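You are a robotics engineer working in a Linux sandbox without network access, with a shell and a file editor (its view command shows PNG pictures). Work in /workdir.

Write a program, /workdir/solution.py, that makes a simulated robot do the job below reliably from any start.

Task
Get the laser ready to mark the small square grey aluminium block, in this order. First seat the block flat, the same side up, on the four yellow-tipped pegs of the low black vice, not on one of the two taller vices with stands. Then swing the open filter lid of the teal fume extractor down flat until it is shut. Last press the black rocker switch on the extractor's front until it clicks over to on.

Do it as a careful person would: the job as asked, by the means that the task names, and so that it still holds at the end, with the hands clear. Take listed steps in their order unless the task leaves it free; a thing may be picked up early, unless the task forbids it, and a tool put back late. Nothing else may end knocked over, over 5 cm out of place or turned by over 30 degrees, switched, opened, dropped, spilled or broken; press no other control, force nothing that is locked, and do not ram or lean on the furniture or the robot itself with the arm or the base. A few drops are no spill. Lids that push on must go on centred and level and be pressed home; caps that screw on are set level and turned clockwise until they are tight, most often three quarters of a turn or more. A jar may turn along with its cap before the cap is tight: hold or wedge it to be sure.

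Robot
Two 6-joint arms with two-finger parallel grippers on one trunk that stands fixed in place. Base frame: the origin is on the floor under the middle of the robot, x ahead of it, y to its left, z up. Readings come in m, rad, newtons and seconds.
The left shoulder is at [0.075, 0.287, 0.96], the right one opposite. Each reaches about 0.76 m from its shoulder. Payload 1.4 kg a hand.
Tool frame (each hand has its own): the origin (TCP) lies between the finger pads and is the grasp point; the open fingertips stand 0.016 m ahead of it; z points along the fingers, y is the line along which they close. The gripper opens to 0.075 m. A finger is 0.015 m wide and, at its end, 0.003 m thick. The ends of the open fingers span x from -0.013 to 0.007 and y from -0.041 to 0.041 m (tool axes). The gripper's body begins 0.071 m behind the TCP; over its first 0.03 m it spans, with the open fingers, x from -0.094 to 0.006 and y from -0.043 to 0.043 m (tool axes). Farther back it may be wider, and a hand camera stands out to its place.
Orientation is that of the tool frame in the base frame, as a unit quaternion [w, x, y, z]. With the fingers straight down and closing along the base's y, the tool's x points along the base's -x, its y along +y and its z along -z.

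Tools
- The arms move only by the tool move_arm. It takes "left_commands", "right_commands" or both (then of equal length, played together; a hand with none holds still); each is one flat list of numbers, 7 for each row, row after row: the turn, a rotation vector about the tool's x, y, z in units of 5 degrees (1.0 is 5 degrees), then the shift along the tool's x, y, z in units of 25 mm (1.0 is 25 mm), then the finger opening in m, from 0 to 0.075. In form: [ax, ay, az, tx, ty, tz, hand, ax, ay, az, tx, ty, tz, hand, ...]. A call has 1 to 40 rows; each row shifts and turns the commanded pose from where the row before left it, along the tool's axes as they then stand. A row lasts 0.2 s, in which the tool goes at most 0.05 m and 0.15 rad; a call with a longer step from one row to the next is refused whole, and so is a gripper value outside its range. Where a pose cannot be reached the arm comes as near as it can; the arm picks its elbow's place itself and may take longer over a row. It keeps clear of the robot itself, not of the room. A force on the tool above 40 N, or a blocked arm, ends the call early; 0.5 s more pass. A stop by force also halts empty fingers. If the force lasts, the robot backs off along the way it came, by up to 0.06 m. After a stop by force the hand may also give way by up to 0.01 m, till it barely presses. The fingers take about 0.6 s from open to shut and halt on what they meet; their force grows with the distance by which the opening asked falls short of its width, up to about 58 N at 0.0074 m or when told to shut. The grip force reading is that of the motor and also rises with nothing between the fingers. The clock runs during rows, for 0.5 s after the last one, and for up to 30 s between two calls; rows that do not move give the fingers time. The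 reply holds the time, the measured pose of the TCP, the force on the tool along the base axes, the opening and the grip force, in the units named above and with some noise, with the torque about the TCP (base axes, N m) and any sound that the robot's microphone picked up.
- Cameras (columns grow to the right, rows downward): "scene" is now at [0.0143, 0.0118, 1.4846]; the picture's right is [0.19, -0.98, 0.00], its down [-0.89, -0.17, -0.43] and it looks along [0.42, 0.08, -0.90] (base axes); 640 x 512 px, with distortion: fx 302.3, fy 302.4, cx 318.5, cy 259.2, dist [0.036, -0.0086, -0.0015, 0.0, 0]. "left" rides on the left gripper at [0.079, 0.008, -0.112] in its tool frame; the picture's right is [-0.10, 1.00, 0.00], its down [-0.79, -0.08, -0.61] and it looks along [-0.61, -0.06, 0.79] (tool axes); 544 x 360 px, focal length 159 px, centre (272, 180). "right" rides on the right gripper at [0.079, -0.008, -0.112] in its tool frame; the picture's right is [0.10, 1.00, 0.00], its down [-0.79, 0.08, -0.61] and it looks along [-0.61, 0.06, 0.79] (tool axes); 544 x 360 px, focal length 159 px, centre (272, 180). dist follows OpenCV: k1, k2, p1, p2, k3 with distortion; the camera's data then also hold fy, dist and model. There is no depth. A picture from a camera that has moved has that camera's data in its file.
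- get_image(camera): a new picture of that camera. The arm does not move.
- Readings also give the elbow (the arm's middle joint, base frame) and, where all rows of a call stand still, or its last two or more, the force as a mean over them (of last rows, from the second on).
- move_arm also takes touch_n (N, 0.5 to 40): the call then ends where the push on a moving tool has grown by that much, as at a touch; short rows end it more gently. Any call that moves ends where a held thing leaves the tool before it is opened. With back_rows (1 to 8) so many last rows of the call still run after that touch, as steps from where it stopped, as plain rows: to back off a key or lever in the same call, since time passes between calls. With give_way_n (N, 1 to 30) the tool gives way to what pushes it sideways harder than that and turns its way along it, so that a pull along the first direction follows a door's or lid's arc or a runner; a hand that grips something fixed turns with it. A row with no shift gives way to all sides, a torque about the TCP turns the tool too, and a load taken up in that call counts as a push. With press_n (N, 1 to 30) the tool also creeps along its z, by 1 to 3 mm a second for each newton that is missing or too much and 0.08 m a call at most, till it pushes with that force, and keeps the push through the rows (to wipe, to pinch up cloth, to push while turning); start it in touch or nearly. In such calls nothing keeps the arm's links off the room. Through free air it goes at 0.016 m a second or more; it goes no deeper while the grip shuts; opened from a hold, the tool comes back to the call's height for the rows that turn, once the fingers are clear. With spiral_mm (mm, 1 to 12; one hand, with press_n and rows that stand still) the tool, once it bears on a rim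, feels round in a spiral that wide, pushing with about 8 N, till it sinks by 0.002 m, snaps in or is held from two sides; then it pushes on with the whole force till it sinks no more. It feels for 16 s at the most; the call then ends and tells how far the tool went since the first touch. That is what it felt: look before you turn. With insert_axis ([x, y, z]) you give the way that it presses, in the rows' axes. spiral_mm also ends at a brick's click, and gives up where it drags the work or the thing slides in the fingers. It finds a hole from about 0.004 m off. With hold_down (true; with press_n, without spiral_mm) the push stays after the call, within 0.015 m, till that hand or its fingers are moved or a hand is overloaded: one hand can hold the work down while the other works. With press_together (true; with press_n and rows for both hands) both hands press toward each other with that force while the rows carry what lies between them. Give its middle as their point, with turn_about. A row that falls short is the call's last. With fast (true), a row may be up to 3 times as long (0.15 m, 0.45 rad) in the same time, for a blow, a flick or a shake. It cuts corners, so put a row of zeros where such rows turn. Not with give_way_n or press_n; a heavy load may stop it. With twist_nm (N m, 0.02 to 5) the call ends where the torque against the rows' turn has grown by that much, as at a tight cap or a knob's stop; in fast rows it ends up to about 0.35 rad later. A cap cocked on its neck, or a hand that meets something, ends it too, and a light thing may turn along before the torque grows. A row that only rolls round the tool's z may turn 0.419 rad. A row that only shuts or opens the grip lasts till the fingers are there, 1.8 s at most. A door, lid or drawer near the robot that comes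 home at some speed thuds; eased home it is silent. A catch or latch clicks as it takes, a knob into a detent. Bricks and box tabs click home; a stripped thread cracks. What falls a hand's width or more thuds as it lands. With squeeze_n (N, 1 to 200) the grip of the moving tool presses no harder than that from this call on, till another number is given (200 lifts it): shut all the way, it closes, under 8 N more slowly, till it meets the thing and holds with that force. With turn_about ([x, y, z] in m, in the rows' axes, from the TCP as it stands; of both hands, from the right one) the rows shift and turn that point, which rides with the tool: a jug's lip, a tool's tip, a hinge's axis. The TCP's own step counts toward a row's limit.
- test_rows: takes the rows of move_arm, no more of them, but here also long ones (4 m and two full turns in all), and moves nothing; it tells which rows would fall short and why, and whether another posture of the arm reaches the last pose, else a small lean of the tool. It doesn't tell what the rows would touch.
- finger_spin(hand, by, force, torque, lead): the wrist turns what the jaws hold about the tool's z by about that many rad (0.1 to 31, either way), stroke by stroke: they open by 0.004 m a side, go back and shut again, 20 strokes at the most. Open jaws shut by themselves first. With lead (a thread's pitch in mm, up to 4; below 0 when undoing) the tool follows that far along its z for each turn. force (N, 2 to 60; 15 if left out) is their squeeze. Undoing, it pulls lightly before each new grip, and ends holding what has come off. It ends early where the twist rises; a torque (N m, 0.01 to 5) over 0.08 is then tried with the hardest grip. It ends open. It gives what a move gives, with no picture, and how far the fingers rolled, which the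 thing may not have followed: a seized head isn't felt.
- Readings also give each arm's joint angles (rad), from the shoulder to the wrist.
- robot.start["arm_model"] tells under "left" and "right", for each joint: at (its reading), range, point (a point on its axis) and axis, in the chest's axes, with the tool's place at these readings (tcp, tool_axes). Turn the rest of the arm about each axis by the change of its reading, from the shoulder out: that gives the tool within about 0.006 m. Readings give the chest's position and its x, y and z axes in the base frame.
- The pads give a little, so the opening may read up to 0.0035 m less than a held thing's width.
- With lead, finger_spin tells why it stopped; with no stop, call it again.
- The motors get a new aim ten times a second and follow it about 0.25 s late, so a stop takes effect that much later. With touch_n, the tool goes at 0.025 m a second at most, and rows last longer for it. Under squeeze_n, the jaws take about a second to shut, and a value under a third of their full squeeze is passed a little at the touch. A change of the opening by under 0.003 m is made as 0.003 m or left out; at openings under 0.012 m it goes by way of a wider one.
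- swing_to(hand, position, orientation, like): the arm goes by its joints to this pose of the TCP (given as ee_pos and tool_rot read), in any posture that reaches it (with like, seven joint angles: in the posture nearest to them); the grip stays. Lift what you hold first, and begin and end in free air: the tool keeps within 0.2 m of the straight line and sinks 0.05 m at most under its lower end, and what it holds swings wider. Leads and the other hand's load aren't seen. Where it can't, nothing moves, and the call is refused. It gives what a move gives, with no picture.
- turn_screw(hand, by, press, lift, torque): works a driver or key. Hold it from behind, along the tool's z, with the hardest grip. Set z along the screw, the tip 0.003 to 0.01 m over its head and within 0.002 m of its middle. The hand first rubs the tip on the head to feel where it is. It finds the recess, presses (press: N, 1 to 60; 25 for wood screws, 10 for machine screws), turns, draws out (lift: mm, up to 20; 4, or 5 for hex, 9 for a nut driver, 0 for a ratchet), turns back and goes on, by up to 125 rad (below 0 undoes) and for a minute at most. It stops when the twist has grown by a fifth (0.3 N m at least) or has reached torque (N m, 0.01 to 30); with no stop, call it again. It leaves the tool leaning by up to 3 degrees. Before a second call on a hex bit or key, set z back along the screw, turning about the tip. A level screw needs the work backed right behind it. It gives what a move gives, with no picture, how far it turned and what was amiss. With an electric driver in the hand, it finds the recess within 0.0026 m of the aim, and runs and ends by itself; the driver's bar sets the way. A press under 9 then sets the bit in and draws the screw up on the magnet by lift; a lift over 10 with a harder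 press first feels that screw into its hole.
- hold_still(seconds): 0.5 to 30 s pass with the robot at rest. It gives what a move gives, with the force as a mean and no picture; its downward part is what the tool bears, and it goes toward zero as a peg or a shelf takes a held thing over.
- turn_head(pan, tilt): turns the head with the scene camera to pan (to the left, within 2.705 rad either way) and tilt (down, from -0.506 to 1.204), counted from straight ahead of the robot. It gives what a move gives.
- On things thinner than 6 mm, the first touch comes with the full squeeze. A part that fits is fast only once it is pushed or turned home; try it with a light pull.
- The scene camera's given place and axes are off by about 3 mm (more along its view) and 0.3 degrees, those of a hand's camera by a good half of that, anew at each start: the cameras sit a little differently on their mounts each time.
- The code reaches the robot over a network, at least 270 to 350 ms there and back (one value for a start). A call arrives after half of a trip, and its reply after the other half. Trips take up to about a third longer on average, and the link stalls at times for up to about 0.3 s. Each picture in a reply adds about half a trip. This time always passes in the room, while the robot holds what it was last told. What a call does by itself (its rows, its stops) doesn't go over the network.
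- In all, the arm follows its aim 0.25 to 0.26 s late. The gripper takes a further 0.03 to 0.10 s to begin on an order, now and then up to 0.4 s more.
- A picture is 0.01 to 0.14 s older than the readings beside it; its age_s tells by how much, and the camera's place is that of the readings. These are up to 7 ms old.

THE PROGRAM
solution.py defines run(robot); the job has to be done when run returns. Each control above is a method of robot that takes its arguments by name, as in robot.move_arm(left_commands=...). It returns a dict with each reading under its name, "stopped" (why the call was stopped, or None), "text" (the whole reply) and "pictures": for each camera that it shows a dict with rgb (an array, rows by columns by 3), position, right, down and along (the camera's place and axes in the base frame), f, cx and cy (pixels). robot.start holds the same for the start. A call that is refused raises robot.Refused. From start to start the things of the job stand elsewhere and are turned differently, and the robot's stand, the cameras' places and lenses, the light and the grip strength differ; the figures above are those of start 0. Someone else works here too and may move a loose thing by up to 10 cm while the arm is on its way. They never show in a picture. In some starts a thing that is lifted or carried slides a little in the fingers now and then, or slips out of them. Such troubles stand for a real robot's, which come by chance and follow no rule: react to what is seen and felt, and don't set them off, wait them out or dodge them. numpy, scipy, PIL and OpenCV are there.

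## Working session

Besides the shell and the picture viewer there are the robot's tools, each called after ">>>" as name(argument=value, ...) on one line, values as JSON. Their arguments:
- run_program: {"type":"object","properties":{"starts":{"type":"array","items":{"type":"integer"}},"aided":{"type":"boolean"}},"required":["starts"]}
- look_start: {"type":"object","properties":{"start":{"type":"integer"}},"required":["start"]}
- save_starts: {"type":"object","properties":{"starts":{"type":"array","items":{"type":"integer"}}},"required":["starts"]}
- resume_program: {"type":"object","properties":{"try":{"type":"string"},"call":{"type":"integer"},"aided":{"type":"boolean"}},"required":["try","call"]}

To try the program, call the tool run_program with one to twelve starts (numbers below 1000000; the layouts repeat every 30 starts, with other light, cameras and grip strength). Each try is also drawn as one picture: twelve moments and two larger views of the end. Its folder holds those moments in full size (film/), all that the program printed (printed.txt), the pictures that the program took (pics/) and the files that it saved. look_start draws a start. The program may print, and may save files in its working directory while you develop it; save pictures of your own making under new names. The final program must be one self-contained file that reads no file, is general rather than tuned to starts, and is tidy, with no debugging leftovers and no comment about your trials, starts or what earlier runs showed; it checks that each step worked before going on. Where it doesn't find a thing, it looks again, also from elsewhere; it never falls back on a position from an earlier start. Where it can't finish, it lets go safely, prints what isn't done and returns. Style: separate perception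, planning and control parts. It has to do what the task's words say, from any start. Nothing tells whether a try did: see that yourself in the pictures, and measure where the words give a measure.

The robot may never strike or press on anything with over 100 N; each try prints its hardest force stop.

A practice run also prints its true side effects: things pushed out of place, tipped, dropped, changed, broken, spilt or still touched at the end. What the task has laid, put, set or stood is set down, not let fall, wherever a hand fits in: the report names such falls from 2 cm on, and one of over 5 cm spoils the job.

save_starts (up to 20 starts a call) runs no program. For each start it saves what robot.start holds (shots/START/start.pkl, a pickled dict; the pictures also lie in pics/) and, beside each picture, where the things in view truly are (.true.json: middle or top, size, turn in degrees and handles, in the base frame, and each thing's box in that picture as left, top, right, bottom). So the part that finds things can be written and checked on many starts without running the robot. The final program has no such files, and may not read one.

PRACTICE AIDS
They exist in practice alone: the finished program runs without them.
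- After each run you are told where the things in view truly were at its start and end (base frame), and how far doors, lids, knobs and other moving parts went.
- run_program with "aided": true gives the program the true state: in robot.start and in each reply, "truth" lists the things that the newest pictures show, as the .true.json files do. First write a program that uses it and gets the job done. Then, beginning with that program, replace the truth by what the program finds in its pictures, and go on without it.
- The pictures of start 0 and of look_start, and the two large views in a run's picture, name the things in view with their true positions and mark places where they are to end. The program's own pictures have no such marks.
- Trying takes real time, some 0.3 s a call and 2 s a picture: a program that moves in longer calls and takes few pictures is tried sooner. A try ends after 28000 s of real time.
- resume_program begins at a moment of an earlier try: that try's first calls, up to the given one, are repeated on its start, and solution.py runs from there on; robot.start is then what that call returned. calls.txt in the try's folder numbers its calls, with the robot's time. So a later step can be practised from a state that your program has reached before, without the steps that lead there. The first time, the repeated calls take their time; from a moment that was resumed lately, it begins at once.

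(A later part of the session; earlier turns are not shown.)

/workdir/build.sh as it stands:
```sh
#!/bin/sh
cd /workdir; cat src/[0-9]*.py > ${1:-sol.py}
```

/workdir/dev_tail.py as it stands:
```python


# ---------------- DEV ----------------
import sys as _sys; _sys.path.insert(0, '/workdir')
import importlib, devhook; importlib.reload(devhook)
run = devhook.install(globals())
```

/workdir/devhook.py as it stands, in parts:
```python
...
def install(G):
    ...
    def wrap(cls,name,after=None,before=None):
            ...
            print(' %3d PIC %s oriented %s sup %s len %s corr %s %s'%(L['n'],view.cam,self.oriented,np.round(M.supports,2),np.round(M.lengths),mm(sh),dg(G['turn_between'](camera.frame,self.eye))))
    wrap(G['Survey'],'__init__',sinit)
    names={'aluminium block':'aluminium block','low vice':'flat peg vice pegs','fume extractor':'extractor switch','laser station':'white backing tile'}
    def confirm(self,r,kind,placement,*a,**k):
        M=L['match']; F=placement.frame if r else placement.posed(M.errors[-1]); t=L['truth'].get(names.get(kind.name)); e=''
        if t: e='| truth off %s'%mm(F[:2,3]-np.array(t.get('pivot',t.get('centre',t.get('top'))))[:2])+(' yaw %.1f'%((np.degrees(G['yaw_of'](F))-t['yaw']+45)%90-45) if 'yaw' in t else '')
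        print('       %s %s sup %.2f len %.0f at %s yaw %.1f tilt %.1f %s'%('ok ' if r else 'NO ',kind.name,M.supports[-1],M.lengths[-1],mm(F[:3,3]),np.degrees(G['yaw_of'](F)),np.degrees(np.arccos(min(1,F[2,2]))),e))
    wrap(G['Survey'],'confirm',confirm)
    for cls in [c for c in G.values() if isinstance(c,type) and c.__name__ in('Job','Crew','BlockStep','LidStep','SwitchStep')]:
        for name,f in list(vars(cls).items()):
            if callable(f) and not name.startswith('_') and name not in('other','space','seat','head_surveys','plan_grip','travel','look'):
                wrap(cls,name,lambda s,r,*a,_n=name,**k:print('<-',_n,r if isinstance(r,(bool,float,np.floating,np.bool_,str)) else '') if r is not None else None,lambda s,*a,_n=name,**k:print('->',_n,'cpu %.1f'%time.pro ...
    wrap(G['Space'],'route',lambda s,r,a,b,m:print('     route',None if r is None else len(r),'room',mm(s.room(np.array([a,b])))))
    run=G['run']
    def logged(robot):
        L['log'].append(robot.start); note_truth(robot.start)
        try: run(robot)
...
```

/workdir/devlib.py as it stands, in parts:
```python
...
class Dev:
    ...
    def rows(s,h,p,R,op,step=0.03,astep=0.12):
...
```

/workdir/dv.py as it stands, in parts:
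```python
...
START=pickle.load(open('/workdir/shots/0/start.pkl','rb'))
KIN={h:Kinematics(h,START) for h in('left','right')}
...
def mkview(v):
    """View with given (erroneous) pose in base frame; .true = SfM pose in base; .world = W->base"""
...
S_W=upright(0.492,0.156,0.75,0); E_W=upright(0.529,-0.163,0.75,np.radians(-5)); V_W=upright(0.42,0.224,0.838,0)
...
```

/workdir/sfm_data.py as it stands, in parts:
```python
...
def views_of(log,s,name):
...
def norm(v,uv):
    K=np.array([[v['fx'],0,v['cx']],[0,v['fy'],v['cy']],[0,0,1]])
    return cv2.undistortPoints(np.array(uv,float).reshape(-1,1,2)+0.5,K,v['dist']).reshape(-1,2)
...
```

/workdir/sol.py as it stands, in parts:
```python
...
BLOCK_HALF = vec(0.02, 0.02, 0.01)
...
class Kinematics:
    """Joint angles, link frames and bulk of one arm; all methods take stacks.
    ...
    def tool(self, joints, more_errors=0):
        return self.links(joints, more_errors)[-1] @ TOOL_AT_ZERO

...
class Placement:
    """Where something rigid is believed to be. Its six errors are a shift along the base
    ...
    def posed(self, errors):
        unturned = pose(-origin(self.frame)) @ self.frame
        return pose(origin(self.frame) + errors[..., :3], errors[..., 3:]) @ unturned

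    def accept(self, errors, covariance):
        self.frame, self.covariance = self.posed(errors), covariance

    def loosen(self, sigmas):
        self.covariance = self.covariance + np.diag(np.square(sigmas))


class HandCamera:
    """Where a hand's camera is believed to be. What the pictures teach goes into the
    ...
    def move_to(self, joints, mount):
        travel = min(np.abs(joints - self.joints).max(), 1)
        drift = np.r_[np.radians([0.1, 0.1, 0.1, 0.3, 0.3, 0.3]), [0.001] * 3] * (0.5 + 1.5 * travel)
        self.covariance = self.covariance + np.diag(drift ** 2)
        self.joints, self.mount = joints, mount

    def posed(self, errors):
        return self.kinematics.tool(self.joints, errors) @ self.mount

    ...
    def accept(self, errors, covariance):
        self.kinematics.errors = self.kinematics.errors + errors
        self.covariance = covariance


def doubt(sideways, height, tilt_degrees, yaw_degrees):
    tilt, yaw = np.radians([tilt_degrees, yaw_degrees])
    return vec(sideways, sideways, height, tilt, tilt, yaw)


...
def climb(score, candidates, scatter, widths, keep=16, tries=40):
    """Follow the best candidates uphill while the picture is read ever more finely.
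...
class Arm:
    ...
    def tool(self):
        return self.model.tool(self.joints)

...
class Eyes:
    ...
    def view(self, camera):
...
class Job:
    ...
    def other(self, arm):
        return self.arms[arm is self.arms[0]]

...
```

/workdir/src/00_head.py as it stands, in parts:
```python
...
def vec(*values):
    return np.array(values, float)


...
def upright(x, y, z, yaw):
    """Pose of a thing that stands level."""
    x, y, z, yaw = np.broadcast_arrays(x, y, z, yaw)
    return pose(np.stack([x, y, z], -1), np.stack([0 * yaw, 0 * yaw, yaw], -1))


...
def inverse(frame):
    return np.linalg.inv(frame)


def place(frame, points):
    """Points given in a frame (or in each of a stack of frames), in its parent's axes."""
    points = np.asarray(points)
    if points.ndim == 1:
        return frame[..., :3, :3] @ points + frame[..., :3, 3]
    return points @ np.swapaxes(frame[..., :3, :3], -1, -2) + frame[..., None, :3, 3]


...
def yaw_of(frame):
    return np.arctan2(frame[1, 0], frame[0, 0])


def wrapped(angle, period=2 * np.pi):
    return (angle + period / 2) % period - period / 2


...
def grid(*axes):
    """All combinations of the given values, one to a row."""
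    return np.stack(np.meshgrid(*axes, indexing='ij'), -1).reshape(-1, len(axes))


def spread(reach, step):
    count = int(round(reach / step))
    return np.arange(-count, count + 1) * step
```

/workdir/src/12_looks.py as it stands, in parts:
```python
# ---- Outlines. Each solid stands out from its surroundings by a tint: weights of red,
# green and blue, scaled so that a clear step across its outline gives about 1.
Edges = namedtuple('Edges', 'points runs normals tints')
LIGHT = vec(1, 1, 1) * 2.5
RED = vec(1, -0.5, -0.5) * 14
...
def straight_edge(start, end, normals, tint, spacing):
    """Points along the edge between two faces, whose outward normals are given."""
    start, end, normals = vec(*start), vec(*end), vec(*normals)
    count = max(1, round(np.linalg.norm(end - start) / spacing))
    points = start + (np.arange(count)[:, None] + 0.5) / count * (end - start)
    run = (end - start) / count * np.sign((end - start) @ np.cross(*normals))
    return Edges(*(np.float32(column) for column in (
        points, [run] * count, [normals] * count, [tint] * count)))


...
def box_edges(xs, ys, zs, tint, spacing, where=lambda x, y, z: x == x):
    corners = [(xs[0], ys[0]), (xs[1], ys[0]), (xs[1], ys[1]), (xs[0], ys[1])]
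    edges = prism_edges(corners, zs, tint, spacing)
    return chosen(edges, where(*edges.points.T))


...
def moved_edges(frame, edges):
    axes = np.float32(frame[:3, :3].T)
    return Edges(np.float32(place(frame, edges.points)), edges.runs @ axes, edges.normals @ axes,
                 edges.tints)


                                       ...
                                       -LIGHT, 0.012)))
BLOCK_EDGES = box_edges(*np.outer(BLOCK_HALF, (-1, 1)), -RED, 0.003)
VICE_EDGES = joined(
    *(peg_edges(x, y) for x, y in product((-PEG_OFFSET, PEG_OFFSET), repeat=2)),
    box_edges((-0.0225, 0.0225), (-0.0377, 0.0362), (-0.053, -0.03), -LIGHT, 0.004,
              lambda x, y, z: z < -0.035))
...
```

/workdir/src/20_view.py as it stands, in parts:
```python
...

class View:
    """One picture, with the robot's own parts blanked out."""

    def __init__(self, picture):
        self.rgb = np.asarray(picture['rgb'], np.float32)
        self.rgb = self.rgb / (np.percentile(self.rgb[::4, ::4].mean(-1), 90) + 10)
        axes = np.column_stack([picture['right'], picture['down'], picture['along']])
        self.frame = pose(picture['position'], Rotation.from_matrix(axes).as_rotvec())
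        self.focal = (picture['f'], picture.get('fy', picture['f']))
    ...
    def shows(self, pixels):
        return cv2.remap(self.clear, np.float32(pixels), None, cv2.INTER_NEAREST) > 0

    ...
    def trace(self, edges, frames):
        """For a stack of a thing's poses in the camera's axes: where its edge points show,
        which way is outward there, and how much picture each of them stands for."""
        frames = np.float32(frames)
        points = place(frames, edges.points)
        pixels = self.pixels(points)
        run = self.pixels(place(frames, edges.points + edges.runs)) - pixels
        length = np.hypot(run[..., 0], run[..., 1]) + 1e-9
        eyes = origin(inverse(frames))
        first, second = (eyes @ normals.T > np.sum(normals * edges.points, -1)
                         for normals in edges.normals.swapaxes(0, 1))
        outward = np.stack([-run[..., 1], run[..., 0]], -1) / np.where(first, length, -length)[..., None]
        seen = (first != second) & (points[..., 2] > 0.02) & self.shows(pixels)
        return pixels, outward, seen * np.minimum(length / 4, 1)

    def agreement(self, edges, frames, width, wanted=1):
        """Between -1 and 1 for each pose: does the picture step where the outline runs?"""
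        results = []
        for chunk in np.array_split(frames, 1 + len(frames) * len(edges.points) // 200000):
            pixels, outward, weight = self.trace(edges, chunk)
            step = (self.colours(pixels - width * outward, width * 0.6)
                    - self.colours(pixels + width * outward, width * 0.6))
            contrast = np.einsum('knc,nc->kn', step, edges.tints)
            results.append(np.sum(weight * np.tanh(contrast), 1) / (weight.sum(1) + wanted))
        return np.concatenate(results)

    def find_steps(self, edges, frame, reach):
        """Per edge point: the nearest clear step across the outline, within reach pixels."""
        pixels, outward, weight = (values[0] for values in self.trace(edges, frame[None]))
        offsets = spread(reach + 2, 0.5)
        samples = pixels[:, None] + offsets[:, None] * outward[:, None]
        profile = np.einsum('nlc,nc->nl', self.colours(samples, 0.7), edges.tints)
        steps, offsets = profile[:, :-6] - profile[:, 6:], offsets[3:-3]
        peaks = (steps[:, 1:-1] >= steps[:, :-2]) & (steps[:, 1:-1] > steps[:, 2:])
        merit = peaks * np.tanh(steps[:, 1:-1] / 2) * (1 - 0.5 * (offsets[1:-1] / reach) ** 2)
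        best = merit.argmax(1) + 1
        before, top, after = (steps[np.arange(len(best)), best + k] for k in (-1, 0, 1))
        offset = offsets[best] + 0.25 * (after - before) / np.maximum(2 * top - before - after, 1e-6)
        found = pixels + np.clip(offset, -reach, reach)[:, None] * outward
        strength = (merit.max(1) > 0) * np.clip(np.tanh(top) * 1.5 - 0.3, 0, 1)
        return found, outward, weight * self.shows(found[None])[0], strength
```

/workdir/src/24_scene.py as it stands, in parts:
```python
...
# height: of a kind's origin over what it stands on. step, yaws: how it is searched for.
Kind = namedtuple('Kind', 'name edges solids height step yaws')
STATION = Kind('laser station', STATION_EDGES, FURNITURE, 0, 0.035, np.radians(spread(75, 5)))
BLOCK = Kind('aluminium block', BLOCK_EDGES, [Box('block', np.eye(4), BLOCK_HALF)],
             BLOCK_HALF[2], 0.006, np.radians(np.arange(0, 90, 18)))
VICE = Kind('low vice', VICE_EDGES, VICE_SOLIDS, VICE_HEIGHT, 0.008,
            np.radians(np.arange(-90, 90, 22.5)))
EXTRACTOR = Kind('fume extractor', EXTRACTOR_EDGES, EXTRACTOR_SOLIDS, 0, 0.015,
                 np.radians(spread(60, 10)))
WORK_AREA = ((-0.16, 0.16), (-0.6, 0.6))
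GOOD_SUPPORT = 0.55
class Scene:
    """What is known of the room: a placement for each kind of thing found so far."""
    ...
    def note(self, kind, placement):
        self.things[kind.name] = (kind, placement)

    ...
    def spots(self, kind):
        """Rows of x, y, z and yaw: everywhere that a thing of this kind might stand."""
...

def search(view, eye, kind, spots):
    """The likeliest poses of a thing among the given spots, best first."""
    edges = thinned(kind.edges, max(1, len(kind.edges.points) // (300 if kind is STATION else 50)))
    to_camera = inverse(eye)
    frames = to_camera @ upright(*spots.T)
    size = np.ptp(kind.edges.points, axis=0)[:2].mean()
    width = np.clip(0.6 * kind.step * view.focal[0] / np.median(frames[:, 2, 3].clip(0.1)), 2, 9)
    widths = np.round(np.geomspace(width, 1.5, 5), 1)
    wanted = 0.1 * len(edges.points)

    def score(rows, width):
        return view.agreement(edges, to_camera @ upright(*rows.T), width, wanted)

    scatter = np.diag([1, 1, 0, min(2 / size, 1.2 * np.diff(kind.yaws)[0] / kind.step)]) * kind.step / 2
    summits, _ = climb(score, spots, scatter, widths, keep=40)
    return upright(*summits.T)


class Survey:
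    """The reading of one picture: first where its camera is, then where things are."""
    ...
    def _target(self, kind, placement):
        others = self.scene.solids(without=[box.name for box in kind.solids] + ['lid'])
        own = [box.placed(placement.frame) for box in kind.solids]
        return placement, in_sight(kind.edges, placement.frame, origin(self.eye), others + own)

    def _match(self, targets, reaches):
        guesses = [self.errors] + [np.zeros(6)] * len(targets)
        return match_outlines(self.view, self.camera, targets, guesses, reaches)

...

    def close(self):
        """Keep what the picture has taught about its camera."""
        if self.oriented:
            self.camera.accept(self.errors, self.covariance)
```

```bash
cd /workdir && python - <<'E'
s=open('src/12_looks.py').read()
s=s.replace('''# green and blue, scaled so that a clear step across its outline gives about 1.
Edges = namedtuple('Edges', 'points runs normals tints')''','''# green and blue, scaled so that a clear step across its outline gives about 1. Bare metal
# also shows by any step in brightness, weighted by its sheen, even between its own faces.
Edges = namedtuple('Edges', 'points runs normals tints sheens')''')
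s=s.replace("points, [run] * count, [normals] * count, [tint] * count)))","points, [run] * count, [normals] * count, [tint] * count, [0] * count)))")
s=s.replace('''    return Edges(np.float32(place(frame, edges.points)), edges.runs @ axes, edges.normals @ axes,
                 edges.tints)''','''    return edges._replace(points=np.float32(place(frame, edges.points)), runs=edges.runs @ axes,
                          normals=edges.normals @ axes)''')
s=s.replace('''BLOCK_EDGES = box_edges(*np.outer(BLOCK_HALF, (-1, 1)), -RED, 0.003)
''','''BLOCK_EDGES = box_edges(*np.outer(BLOCK_HALF, (-1, 1)), -RED, 0.003)
BLOCK_EDGES.sheens[:] = 6
BLOCK_TOP = grid(spread(0.013, 0.013), spread(0.013, 0.013), BLOCK_HALF[2:])
''')
open('src/12_looks.py','w').write(s)
s=open('src/20_view.py').read()
s=s.replace('''        seen = (first != second) & (points[..., 2] > 0.02) & self.shows(pixels)
''','''        seen = np.where(edges.sheens > 0, first | second, first != second)
        seen &= (points[..., 2] > 0.02) & self.shows(pixels)
''')
s=s.replace('''            contrast = np.einsum('knc,nc->kn', step, edges.tints)
            results.append(np.sum(weight * np.tanh(contrast), 1)''','''            results.append(np.sum(weight * np.tanh(contrast(edges, step)), 1)''')
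s=s.replace('''        samples = pixels[:, None] + offsets[:, None] * outward[:, None]
        profile = np.einsum('nlc,nc->nl', self.colours(samples, 0.7), edges.tints)
        steps, offsets = profile[:, :-6] - profile[:, 6:], offsets[3:-3]
''','''        profile = self.colours(pixels + offsets[:, None, None] * outward, 0.7)
        steps, offsets = contrast(edges, profile[:-6] - profile[6:]).T, offsets[3:-3]
''')
s=s.replace('''class View:''','''def contrast(edges, steps):
    """How clearly each step in colour, inside less outside, marks its edge point."""
    tinted = np.einsum('knc,nc->kn', steps, edges.tints)
    if not edges.sheens.any():
        return tinted
    return np.maximum(tinted, edges.sheens * np.abs(steps.mean(-1)))


class View:''')
s+='''
    def metal_likeness(self, points, frames):
        """Between 0 and 1 for each pose: do these points show one even, cool grey?"""
        results = []
        for chunk in np.array_split(frames, 1 + len(frames) // 20000):
            pixels = self.pixels(place(chunk, points))
            colours, seen = self.colours(pixels, 0.7), self.shows(pixels)
            light = colours.mean(-1) + 0.01
            redness = colours @ vec(1, -0.5, -0.5) / light
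            count = np.maximum(seen.sum(1), 1)
            uneven = light / (np.sum(light * seen, 1, keepdims=True) / count[:, None] + 0.01) - 1
            misfit = (((np.abs(redness + 0.17) - 0.17).clip(0) / 0.1) ** 2
                      + ((np.abs(light - 0.73) - 0.33).clip(0) / 0.12) ** 2 + (uneven / 0.25) ** 2)
            results.append(np.sum(seen * np.exp(-misfit), 1) / count)
        return np.concatenate(results)
'''
open('src/20_view.py','w').write(s)
s=open('src/24_scene.py').read()
s=s.replace('''        return view.agreement(edges, to_camera @ upright(*rows.T), width, wanted)
''','''        frames = to_camera @ upright(*rows.T)
        return view.agreement(edges, frames, width, wanted) + surface_likeness(view, kind, frames)
''')
s=s.replace('''    summits, _ = climb(score, spots, scatter, widths, keep=40)
    return upright(*summits.T)
''','''    summits, _ = climb(score, spots, scatter, widths, keep=60)
    distinct = []
    for summit in summits:
        if all(np.linalg.norm(summit[:3] - other[:3]) > kind.step for other in distinct):
            distinct.append(summit)
    return upright(*vec(*distinct[:5]).T)
''')
s=s.replace('''def search(view''','''def surface_likeness(view, kind, frames):
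    return view.metal_likeness(BLOCK_TOP, frames) if kind is BLOCK else np.ones(len(frames))


def search(view''')
old=s[s.index('    def confirm('):s.index('    def close(')]
new='''    def _fit(self, kind, placement):
        """How well the picture bears a roughly placed thing out, and the match."""
        targets = [target for target in self.landmarks if target[0] is not placement]
        match = self._match(targets + [self._target(kind, placement)], (5, 4, 3, 2, 2))
        seen = inverse(self.camera.posed(match.errors[0])) @ placement.posed(match.errors[-1])
        quality = match.supports[-1] * surface_likeness(self.view, kind, seen[None])[0] ** 0.5
        return quality * min(1, match.lengths[-1] / kind.least_length), match

    def confirm(self, kind, placements):
        """Note the best of these rough placements of a thing, if it is good enough."""
        (quality, match), placement = max(((self._fit(kind, placement), placement)
                                           for placement in placements), key=lambda fit: fit[0][0])
        if quality < GOOD_SUPPORT:
            return False
        placement.accept(match.errors[-1], match.covariances[-1])
        self.errors, self.covariance = match.errors[0], match.covariances[0]
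        self.scene.note(kind, placement)
        return True

    def track(self, kind):
        """Look for a thing where it was last seen."""
        placement = self.scene.things[kind.name][1]
        placement.loosen(doubt(0.003, 0.0003, 0.05, 2))
        return self.confirm(kind, [placement])

    def find(self, kind):
        """Look for a thing everywhere."""
        frames = search(self.view, self.eye, kind, self.scene.spots(kind))
        return self.confirm(kind, [Placement(frame, doubt(kind.step, 0.0003, 0.05, 4)) for frame in frames])

'''
s=s.replace(old,new)
s=s.replace("'name edges solids height step yaws'","'name edges solids height step yaws least_length'")
s=s.replace("np.radians(spread(75, 5)))","np.radians(spread(75, 5)), 90)").replace("np.radians(np.arange(0, 90, 18)))","np.radians(np.arange(0, 90, 18)), 15)").replace("np.radians(np.arange(-90, 90, 22.5)))","np.radians(np.arange(-90, 90, 22.5)), 20)").replace("np.radians(spread(60, 10)))","np.radians(spread(60, 10)), 20)")
open('src/24_scene.py','w').write(s)
s=open('devhook.py').read()
old=s[s.index("    def confirm("):s.index("    for cls in")]
new='''    def fit(self,r,kind,placement):
        q,M=r; F=placement.posed(M.errors[-1]); L.setdefault('fits',[]).append((q,M.supports[-1],M.lengths[-1],F,placement))
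    wrap(G['Survey'],'_fit',fit)
    def confirm(self,r,kind,placements,*a,**k):
        fits=sorted(L.pop('fits'),key=lambda f:-f[0]); q,su,ln,F,_=fits[0]; t=L['truth'].get(names.get(kind.name)); e=''
        for f in fits[1:]: self.view.dbg.pop(id(f[4]),None)
        if t:
            d=F[:2,3]-np.array(t.get('pivot',t.get('centre',t.get('top'))))[:2]
            if kind.name=='laser station': L['off']=d
            e='| off %s'%mm(d-L.get('off',0)*(kind.name!='laser station'))+(' yaw %.1f'%((np.degrees(G['yaw_of'](F))-t['yaw']+45)%90-45) if 'yaw' in t else '')
        print('       %s %s q %.2f sup %.2f len %.0f at %s yaw %.1f tilt %.1f %s %s'%('ok ' if r else 'NO ',kind.name,q,su,ln,mm(F[:3,3]),np.degrees(G['yaw_of'](F)),np.degrees(np.arccos(min(1,F[2,2]))),e,'next %s'%np.round([f[0] for f in fits[1:3]],2) if fits[1:] else ''))
    wrap(G['Survey'],'confirm',confirm)
'''
open('devhook.py','w').write(s.replace(old,new))
E
./build.sh
cat > t20.py <<'E'
# block search on all saved pictures that show it
from dv import *
import time
def things(s,c): return json.load(open(f'shots/{s}/pics/000_{c}.true.json'))['things']
views=[]
for s in range(30):
    st=pickle.load(open(f'shots/{s}/start.pkl','rb'))
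    B=[t for c in('scene','left','right') for t in things(s,c) if t['name']=='aluminium block']
    views+=[(v,B[0]) for v in views_of([st],s,f's{s}') if v['cam']!='right' and B]
log=pickle.load(open('runs/007_start0/log.pkl','rb'))
for v in views_of(log,0,'007'):
    i=int(v['id'].split(':')[1])
    if i>5: views.append((v,dict(centre=[0.358,0.334,0.76],yaw=75) if i<11 else dict(centre=[0.44,0.372,0.76],yaw=77)))
for v,B in views:
    w=mkview(v); t0=time.time()
    sc=Scene(); sc.note(STATION,Placement(w.world@S_W,doubt(1e-4,1e-4,.01,.01))); sc.note(VICE,Placement(w.world@V_W,doubt(1e-3,1e-4,.01,.01))); sc.note(EXTRACTOR,Placement(w.world@E_W,doubt(1e-3,1e-4,.01,.01)))
    if v['cam']=='scene': c=Placement(w.frame,doubt(.003,.004,.3,.3))
    else: h=v['cam']; c=HandCamera(Kinematics(h,START),w.q[h]); c.move_to(w.q[h],inverse(KIN[h].tool(w.q[h]))@w.frame)
    sv=Survey(sc,w,c); Tb=upright(*B['centre'],np.radians(B['yaw']))
    vis=w.shows(w.pixels(place(inverse(sv.eye)@Tb,BLOCK_TOP))[None]).mean()
    fr=search(w,sv.eye,BLOCK,sc.spots(BLOCK)); P=[Placement(f,doubt(.006,.0003,.05,4)) for f in fr]
    R=sorted([(q,m.lengths[-1],p.posed(m.errors[-1])) for p in P for q,m in [sv._fit(BLOCK,p)]],key=lambda r:-r[0])
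    err=[np.linalg.norm(r[2][:3,3]-Tb[:3,3])*1000 for r in R]
    fa=[r for r,e in zip(R,err) if e>8]
    print('%-14s or %d vis %.1f'%(v['id'],sv.oriented,vis),'q %.2f len %2.0f err %5.1f yaw %5.1f'%(R[0][0],R[0][1],err[0],np.degrees(wrapped(yaw_of(R[0][2])-yaw_of(Tb),np.pi/2))),'false %.2f'%fa[0][0] if fa else '',(place(inverse(w.world@S_W),fa[0][2][:3,3])*1000).round() if fa and fa[0][0]>0.5 else '','t %.1f'%(time.time()-t0))
E
python t20.py
```

```text
s0:0:scene     or 1 vis 0.8 q 0.59 len 17 err   0.8 yaw  -1.5 false 0.46  t 0.9Traceback (most recent call last):
  File "/workdir/t20.py", line 22, in <module>
    R=sorted([(q,m.lengths[-1],p.posed(m.errors[-1])) for p in P for q,m in [sv._fit(BLOCK,p)]],key=lambda r:-r[0])
                                                                             ~~~~~~~^^^^^^^^^
  File "/workdir/sol.py", line 764, in _fit
    match = self._match(targets + [self._target(kind, placement)], (5, 4, 3, 2, 2))
  File "/workdir/sol.py", line 745, in _match
    return match_outlines(self.view, self.camera, targets, guesses, reaches)
  File "/workdir/sol.py", line 614, in match_outlines
    steps, outward, weight, strength = view.find_steps(edges, frames[0], reach)
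                                       ~~~~~~~~~~~~~~~^^^^^^^^^^^^^^^^^^^^^^^^^
  File "/workdir/sol.py", line 484, in find_steps
    pixels, outward, weight = (values[0] for values in self.trace(edges, frame[None]))
                                                       ~~~~~~~~~~^^^^^^^^^^^^^^^^^^^^
  File "/workdir/sol.py", line 469, in trace
    seen &= (points[..., 2] > 0.02) & self.shows(pixels)
                                      ~~~~~~~~~~^^^^^^^^
  File "/workdir/sol.py", line 448, in shows
    return cv2.remap(self.clear, np.float32(pixels), None, cv2.INTER_NEAREST) > 0
           ~~~~~~~~~^^^^^^^^^^^^^^^^^^^^^^^^^^^^^^^^^^^^^^^^^^^^^^^^^^^^^^^^^
cv2.error: OpenCV(4.12.0) /io/opencv/modules/imgproc/src/imgwarp.cpp:1703: error: (-215:Assertion failed) !_map1.empty() in function 'remap'
```

```bash
cd /workdir; ls; cat build.sh mk.sh; wc -l src/*; cat src/00_head.py src/10_shapes.py src/12_looks.py
```

```text
M.pkl
__pycache__
ba.py
build.sh
dev_tail.py
devhook.py
devlib.py
dv.py
fits.py
kin0.py
mk.sh
pics
runs
sfm.pkl
sfm1.py
sfm2.py
sfm_align.pkl
sfm_data.py
sfm_matches.pkl
shots
show.py
sol.py
solution.py
src
start0
t1.py
t10.py
t11.py
t12.py
t13.py
t14.py
t15.py
t16.py
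t17.py
t18.py
t19.py
t2.py
t20.py
t3.py
t4.py
t5.py
t6.py
t7.py
t8.py
t9.py
tab.py
v
viz.py
#!/bin/sh
cd /workdir; cat src/[0-9]*.py > ${1:-sol.py}
#!/bin/sh
cd /workdir; ./build.sh; cat sol.py $1 dev_tail.py > solution.py; python -m pyflakes sol.py 2>/dev/null; python -c "import sol"
  108 src/00_head.py
  108 src/10_shapes.py
  101 src/12_looks.py
   80 src/15_kin.py
  113 src/20_view.py
  122 src/22_fit.py
  162 src/24_scene.py
  155 src/30_plan.py
  141 src/40_control.py
  163 src/50_job.py
 1253 total
"""Make the laser marker ready: seat the block, shut the filter lid, switch the extractor on.

The file has five parts: geometry, the shapes of robot and things, perception,
planning and control. The three steps of the job and run() stand at the end.
Lengths are in metres; a pose is a 4 x 4 matrix in the robot's base frame.
"""
from collections import namedtuple
from itertools import islice, product

import cv2
import numpy as np
from scipy.linalg import block_diag
from scipy.spatial.transform import Rotation


class Trouble(Exception):
    """A step can't be finished; the message says why."""


# =============================================================================
# Geometry
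# =============================================================================

def vec(*values):
    return np.array(values, float)


def pose(position=(0, 0, 0), turn=(0, 0, 0)):
    """Pose from a position and a rotation vector; stacks of them give a stack."""
    position, turn = np.broadcast_arrays(np.asarray(position, float), np.asarray(turn, float))
    result = np.zeros(position.shape[:-1] + (4, 4))
    matrices = Rotation.from_rotvec(turn.reshape(-1, 3).copy()).as_matrix()
    result[..., :3, :3] = matrices.reshape(turn.shape + (3,))
    result[..., :3, 3] = position
    result[..., 3, 3] = 1
    return result


def upright(x, y, z, yaw):
    """Pose of a thing that stands level."""
    x, y, z, yaw = np.broadcast_arrays(x, y, z, yaw)
    return pose(np.stack([x, y, z], -1), np.stack([0 * yaw, 0 * yaw, yaw], -1))


def turned(axis, degrees):
    return pose(turn=np.radians(degrees) * np.eye(3)['xyz'.index(axis)])


def shifted(frame, offset):
    """The same pose, moved along the base axes."""
    return pose(offset) @ frame


def inverse(frame):
    return np.linalg.inv(frame)


def place(frame, points):
    """Points given in a frame (or in each of a stack of frames), in its parent's axes."""
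    points = np.asarray(points)
    if points.ndim == 1:
        return frame[..., :3, :3] @ points + frame[..., :3, 3]
    return points @ np.swapaxes(frame[..., :3, :3], -1, -2) + frame[..., None, :3, 3]


def origin(frame):
    return frame[..., :3, 3]


def yaw_of(frame):
    return np.arctan2(frame[1, 0], frame[0, 0])


def wrapped(angle, period=2 * np.pi):
    return (angle + period / 2) % period - period / 2


def turn_between(first, second):
    """Rotation vector, in the first pose's axes, that takes it to the second."""
    return Rotation.from_matrix(first[:3, :3].T @ second[:3, :3]).as_rotvec()


def gap_between(first, second):
    """Distance and angle between two poses."""
    return (np.linalg.norm(origin(second) - origin(first)),
            np.linalg.norm(turn_between(first, second)))


def line_between(first, second, step, turn_step):
    """Evenly spaced poses after the first, up to and including the second."""
    distance, angle = gap_between(first, second)
    count = int(max(1, np.ceil(distance / step), np.ceil(angle / turn_step)))
    share = np.arange(1, count + 1)[:, None] / count
    poses = first @ pose(turn=share * turn_between(first, second))
    poses[:, :3, 3] = origin(first) + share * (origin(second) - origin(first))
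    return poses


def grid(*axes):
    """All combinations of the given values, one to a row."""
    return np.stack(np.meshgrid(*axes, indexing='ij'), -1).reshape(-1, len(axes))


def spread(reach, step):
    count = int(round(reach / step))
    return np.arange(-count, count + 1) * step


# =============================================================================
# Shapes of the robot and of the things (sizes only; places come from pictures)
# =============================================================================

class Box(namedtuple('Box', 'name frame half')):
    @classmethod
    def span(cls, name, xs, ys, zs, frame=np.eye(4)):
        limits = vec(xs, ys, zs)
        return cls(name, frame @ pose(limits.mean(1)), (limits[:, 1] - limits[:, 0]) / 2)

    def placed(self, frame):
        return Box(self.name, frame @ self.frame, self.half)


# ---- The arm, with the upper arm upright and the forearm and fingers pointing ahead.
JOINT_AXES = vec((0, 0, 1), (0, 1, 0), (0, 1, 0), (0, 1, 0), (0, 0, -1), (1, 0, 0))
JOINT_POINTS = vec((0, 0, 0), (0.02, 0, 0), (0.02, 0, 0.264), (0.265, 0, 0.324),
                   (0.339, 0, 0.324), (0.339, 0, 0.324))
JOINT_ZERO = vec(0, 0, np.pi / 2, 0, np.pi / 2, 0)
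TOOL_AT_ZERO = pose((0.5053, 0, 0.28)) @ turned('y', 90)
LINK_BALLS = {
    1: [(0.02, 0, z, 0.042) for z in (0.05, 0.11, 0.17, 0.22)],
    2: [(0.02, 0, 0.265, 0.048), (0.05, 0, 0.315, 0.048), (0.265, -0.012, 0.324, 0.037),
        (0.265, 0.012, 0.324, 0.037)] + [(x, 0, 0.324, 0.036) for x in (0.1, 0.14, 0.18, 0.22)],
    3: [(0.3, 0, 0.365, 0.03), (0.339, 0, 0.372, 0.033), (0.339, 0, 0.397, 0.035)],
    4: [(x, 0, 0.324, 0.033) for x in (0.33, 0.365, 0.4)],
}
CAMERA_BALLS = [(0.02, 0, -0.125, 0.012), (0.05, 0, -0.124, 0.014), (0.086, 0, -0.119, 0.027)]
PALM_BALLS = [(x, y, -0.079, 0.013) for x in (-0.085, -0.065, -0.044, -0.023, -0.003)
              for y in (-0.034, 0.034)] + [(-0.085, 0, -0.079, 0.013), (-0.003, 0, -0.079, 0.013)]
FINGER_BALLS = [(x, 0.015, -0.062, 0.012) for x in (-0.08, -0.055, -0.028, -0.002)] + [
    (-0.038, 0.009, -0.038, 0.01), (-0.001, 0.01, -0.038, 0.01), (-0.024, 0.006, -0.02, 0.007),
    (0.001, 0.007, -0.02, 0.007), (-0.014, 0.003, -0.004, 0.005), (0.003, 0.003, -0.004, 0.005),
    (-0.005, 0.001, 0.0125, 0.0035), (0.0035, 0.001, 0.0125, 0.0035)]
PART_NAMES = ('upper arm', 'forearm', 'wrist', 'motor', 'camera', 'palm', 'finger', 'thumb')
FULL_OPENING = 0.075
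TRUNK = [Box.span('board', (-0.2, 0.156), (-0.412, 0.412), (0.865, 0.893)),
         Box.span('trunk', (-0.2, 0.08), (-0.1, 0.1), (0, 0.87)),
         Box.span('mast', (-0.09, 0.01), (-0.04, 0.04), (0.89, 1.42)),
         Box.span('head', (-0.12, 0.08), (-0.08, 0.08), (1.42, 1.6))]

# ---- The laser station. Its frame lies on the desk under the middle of the white tile,
# with x toward the wall and y to the left.
DESK_HEIGHT = 0.75
TILE_TOP = 0.034
PLATE_TOP = 0.025
TRAY_FRAME = pose((-0.041, 0, 0.167)) @ turned('y', -44)
FURNITURE = [
    Box.span('desk', (-0.17, 0.5), (-0.9, 1.5), (-0.05, 0)),
    Box.span('wall', (0.47, 0.6), (-1.2, 1.5), (-0.8, 1.5)),
    Box.span('side wall', (-1.0, 0.6), (-1.1, -0.9), (-0.8, 1.5)),
    Box.span('plate', (-0.157, 0.45), (-0.204, 0.151), (0, PLATE_TOP)),
    Box.span('tile', (-0.154, 0.154), (-0.1055, 0.1055), (0, TILE_TOP)),
    Box.span('fence', (-0.06, 0.12), (0.1, 0.125), (0, TILE_TOP + 0.002)),
    Box.span('fence', (-0.13, 0.12), (-0.2, -0.13), (0, TILE_TOP + 0.002)),
    Box.span('laser head', (-0.073, 0.45), (-0.076, 0.03), (0.372, 0.485)),
    Box.span('lens', (-0.069, 0.029), (-0.05, -0.004), (0.335, 0.38)),
    Box.span('lens', (-0.06, 0.02), (-0.067, 0.013), (0.335, 0.38)),
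    Box.span('lens', (-0.043, 0.003), (-0.076, 0.022), (0.335, 0.38)),
    Box.span('column', (0.2, 0.45), (-0.19, -0.07), (0, 1.0)),
    Box.span('tray', (0, 0.26), (0.15, 0.58), (-0.008, 0.006), TRAY_FRAME),
    Box.span('tray clamp', (0.04, 0.1), (0.128, 0.24), (-0.012, 0.04), TRAY_FRAME),
    Box.span('locker', (-0.046, 0.11), (0.258, 0.44), (0, 0.162)),
    Box.span('locker handle', (-0.072, -0.04), (0.31, 0.345), (0.04, 0.15)),
    Box.span('plastic block', (-0.17, -0.052), (0.279, 0.345), (0, 0.014)),
    Box.span('mouse', (-0.09, 0.012), (-0.352, -0.288), (0, 0.034)),
    Box.span('control box', (0, 0.45), (-0.69, -0.45), (0, 0.42)),
    Box.span('tall vices', (0.03, 0.45), (-0.69, -0.45), (0.4, 0.65)),
    Box.span('key strap', (-0.036, 0.05), (-0.53, -0.412), (0.3, 0.445)),
    Box.span('buttons', (-0.036, 0.0), (-0.66, -0.48), (0.33, 0.4)),
]

# ---- The block. Its frame lies at its middle.
BLOCK_HALF = vec(0.02, 0.02, 0.01)

# ---- The low vice. Its frame lies between the four peg tips, with its screw along y.
PEG_OFFSET = 0.016
PEG_RADIUS = 0.0067
PEG_HEIGHT = 0.014
VICE_HEIGHT = 0.054
VICE_SOLIDS = [Box.span('vice', (-0.028, 0.028), (-0.055, 0.038), (-VICE_HEIGHT, -PEG_HEIGHT)),
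               Box.span('pegs', (-0.023, 0.023), (-0.023, 0.023), (-PEG_HEIGHT, 0))]

# ---- The extractor. Its frame lies on the desk under the rocker, in the plane of its
# front, with x into the body.
EXTRACTOR_TOP = 0.085
HINGE = vec(0, -0.0807, 0.072)
HOOD_FRAME = pose((-0.06, 0.068, 0.128)) @ turned('z', -12) @ turned('y', 8)
EXTRACTOR_SOLIDS = [
    Box.span('extractor', (0, 0.194), (-0.081, 0.081), (0, EXTRACTOR_TOP)),
    Box.span('hood', (-0.004, 0.022), (-0.046, 0.046), (-0.07, 0.07), HOOD_FRAME),
    Box.span('hood', (0.02, 0.05), (-0.03, 0.03), (-0.03, 0.055), HOOD_FRAME),
    Box.span('hose', (0, 0.19), (-0.022, 0.022), (0.13, 0.19),
             pose((-0.01, 0.055, 0)) @ turned('z', -21)),
    Box.span('hose', (0.135, 0.185), (-0.038, 0.012), (0.08, 0.16)),
]




# ---- The lid. Its frame is the extractor's while it is shut.
LID_WIDE_OPEN = np.radians(84)
LID_SOLID = Box.span('lid', (-0.004, 0.107), (-0.081, -0.011), (0.061, 0.0845))


def lid_frame(extractor, angle):
    angle = np.asarray(angle, float)
    return extractor @ pose(HINGE, np.stack([angle, 0 * angle, 0 * angle], -1)) @ pose(-HINGE)

# ---- Outlines. Each solid stands out from its surroundings by a tint: weights of red,
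# green and blue, scaled so that a clear step across its outline gives about 1. Bare metal
# also shows by any step in brightness, weighted by its sheen, even between its own faces.
Edges = namedtuple('Edges', 'points runs normals tints sheens')
LIGHT = vec(1, 1, 1) * 2.5
RED = vec(1, -0.5, -0.5) * 14
YELLOW = vec(0.5, 0.5, -1) * 6
BLUE = vec(-0.5, -0.5, 1) * 8
TEAL = vec(-1, 1.2, 0) * 7


def joined(*parts):
    return Edges(*(np.concatenate(columns) for columns in zip(*parts)))


def chosen(edges, keep):
    return Edges(*(column[keep] for column in edges))


def thinned(edges, stride):
    return chosen(edges._replace(runs=edges.runs * stride), slice(None, None, stride))


def straight_edge(start, end, normals, tint, spacing):
    """Points along the edge between two faces, whose outward normals are given."""
    start, end, normals = vec(*start), vec(*end), vec(*normals)
    count = max(1, round(np.linalg.norm(end - start) / spacing))
    points = start + (np.arange(count)[:, None] + 0.5) / count * (end - start)
    run = (end - start) / count * np.sign((end - start) @ np.cross(*normals))
    return Edges(*(np.float32(column) for column in (
        points, [run] * count, [normals] * count, [tint] * count, [0] * count)))


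def sheet_edge(start, end, outward, tint, spacing):
    """Points along the edge of a flat face, which counts from every side."""
    face = np.cross(np.subtract(end, start), outward)
    face = face / np.linalg.norm(face)
    return straight_edge(start, end, (face, 1e-3 * vec(*outward) - face), tint, spacing)


def prism_edges(corners, zs, tint, spacing):
    """Edges of an upright prism whose corners are listed anticlockwise."""
    corners = vec(*corners)
    following = np.roll(corners, -1, 0)
    sides = np.cross(np.c_[following - corners, np.zeros(len(corners))], (0, 0, 1))
    sides /= np.linalg.norm(sides, axis=1, keepdims=True)
    parts = []
    for start, end, side, previous in zip(corners, following, sides, np.roll(sides, 1, 0)):
        parts.append(straight_edge((*start, zs[0]), (*start, zs[1]), (side, previous), tint, spacing))
        parts += [straight_edge((*start, z), (*end, z), (side, (0, 0, up)), tint, spacing)
                  for z, up in zip(zs, (-1, 1))]
    return joined(*parts)


def box_edges(xs, ys, zs, tint, spacing, where=lambda x, y, z: x == x):
    corners = [(xs[0], ys[0]), (xs[1], ys[0]), (xs[1], ys[1]), (xs[0], ys[1])]
    edges = prism_edges(corners, zs, tint, spacing)
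    return chosen(edges, where(*edges.points.T))


def peg_edges(x, y):
    corners = [(x + PEG_RADIUS * np.cos(angle), y + PEG_RADIUS * np.sin(angle))
               for angle in np.radians(np.arange(0, 360, 30))]
    return prism_edges(corners, (-0.0129, -0.0007), YELLOW, 0.0035)


def moved_edges(frame, edges):
    axes = np.float32(frame[:3, :3].T)
    return edges._replace(points=np.float32(place(frame, edges.points)), runs=edges.runs @ axes,
                          normals=edges.normals @ axes)


STATION_EDGES = joined(
    box_edges((-0.154, 0.154), (-0.1055, 0.1055), (PLATE_TOP, TILE_TOP), LIGHT, 0.008,
              lambda x, y, z: y > -0.105),
    sheet_edge((-0.154, -0.1055, TILE_TOP), (0.154, -0.1055, TILE_TOP), (0, -1, 0), LIGHT, 0.008),
    box_edges((-0.156, 0.3), (-0.204, 0.151), (0.014, 0.024), -RED, 0.008,
              lambda x, y, z: (x < 0.05) & (y > -0.2)),
    sheet_edge((-0.15, -0.2035, 0.0245), (0.1, -0.2035, 0.0245), (0, -1, 0), LIGHT - RED / 2, 0.008),
    sheet_edge((-0.17, -0.7, 0), (-0.17, 0.7, 0), (-1, 0, 0), RED, 0.015),
    box_edges((-0.002, 0.002), (-0.6705, -0.45), (0.0125, 0.42), -RED, 0.012,
              lambda x, y, z: (y < -0.46) & (z < 0.41)),
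    box_edges((0.0125, 0.436), (-0.4506, -0.4496), (0.029, 0.412), BLUE, 0.015),
    box_edges((-0.07, 0.06), (-0.0734, 0.0285), (0.3725, 0.481), LIGHT, 0.01,
              lambda x, y, z: x < 0.03),
    box_edges((-0.035, 0.11), (0.2626, 0.44), (0, 0.12), -RED, 0.01,
              lambda x, y, z: (x < -0.03) & (z < 0.1) & ((y > 0.27) | (z < 0.001))),
    moved_edges(TRAY_FRAME, sheet_edge((-0.004, 0.2, -0.002), (-0.004, 0.53, -0.002), (-1, 0, 0),
                                       -LIGHT, 0.012)))
BLOCK_EDGES = box_edges(*np.outer(BLOCK_HALF, (-1, 1)), -RED, 0.003)
BLOCK_EDGES.sheens[:] = 6
BLOCK_TOP = grid(spread(0.013, 0.013), spread(0.013, 0.013), BLOCK_HALF[2:])
VICE_EDGES = joined(
    *(peg_edges(x, y) for x, y in product((-PEG_OFFSET, PEG_OFFSET), repeat=2)),
    box_edges((-0.0225, 0.0225), (-0.0377, 0.0362), (-0.053, -0.03), -LIGHT, 0.004,
              lambda x, y, z: z < -0.035))
EXTRACTOR_EDGES = joined(
    box_edges((0.0005, 0.192), (-0.0813, 0.0786), (0.006, 0.0841), TEAL, 0.005,
              lambda x, y, z: (y > -0.012) | (z < 0.058) | (x > 0.12)),
    box_edges((-0.0018, 0), (-0.0124, 0.03), (0.0357, 0.0805), -TEAL, 0.003))
```

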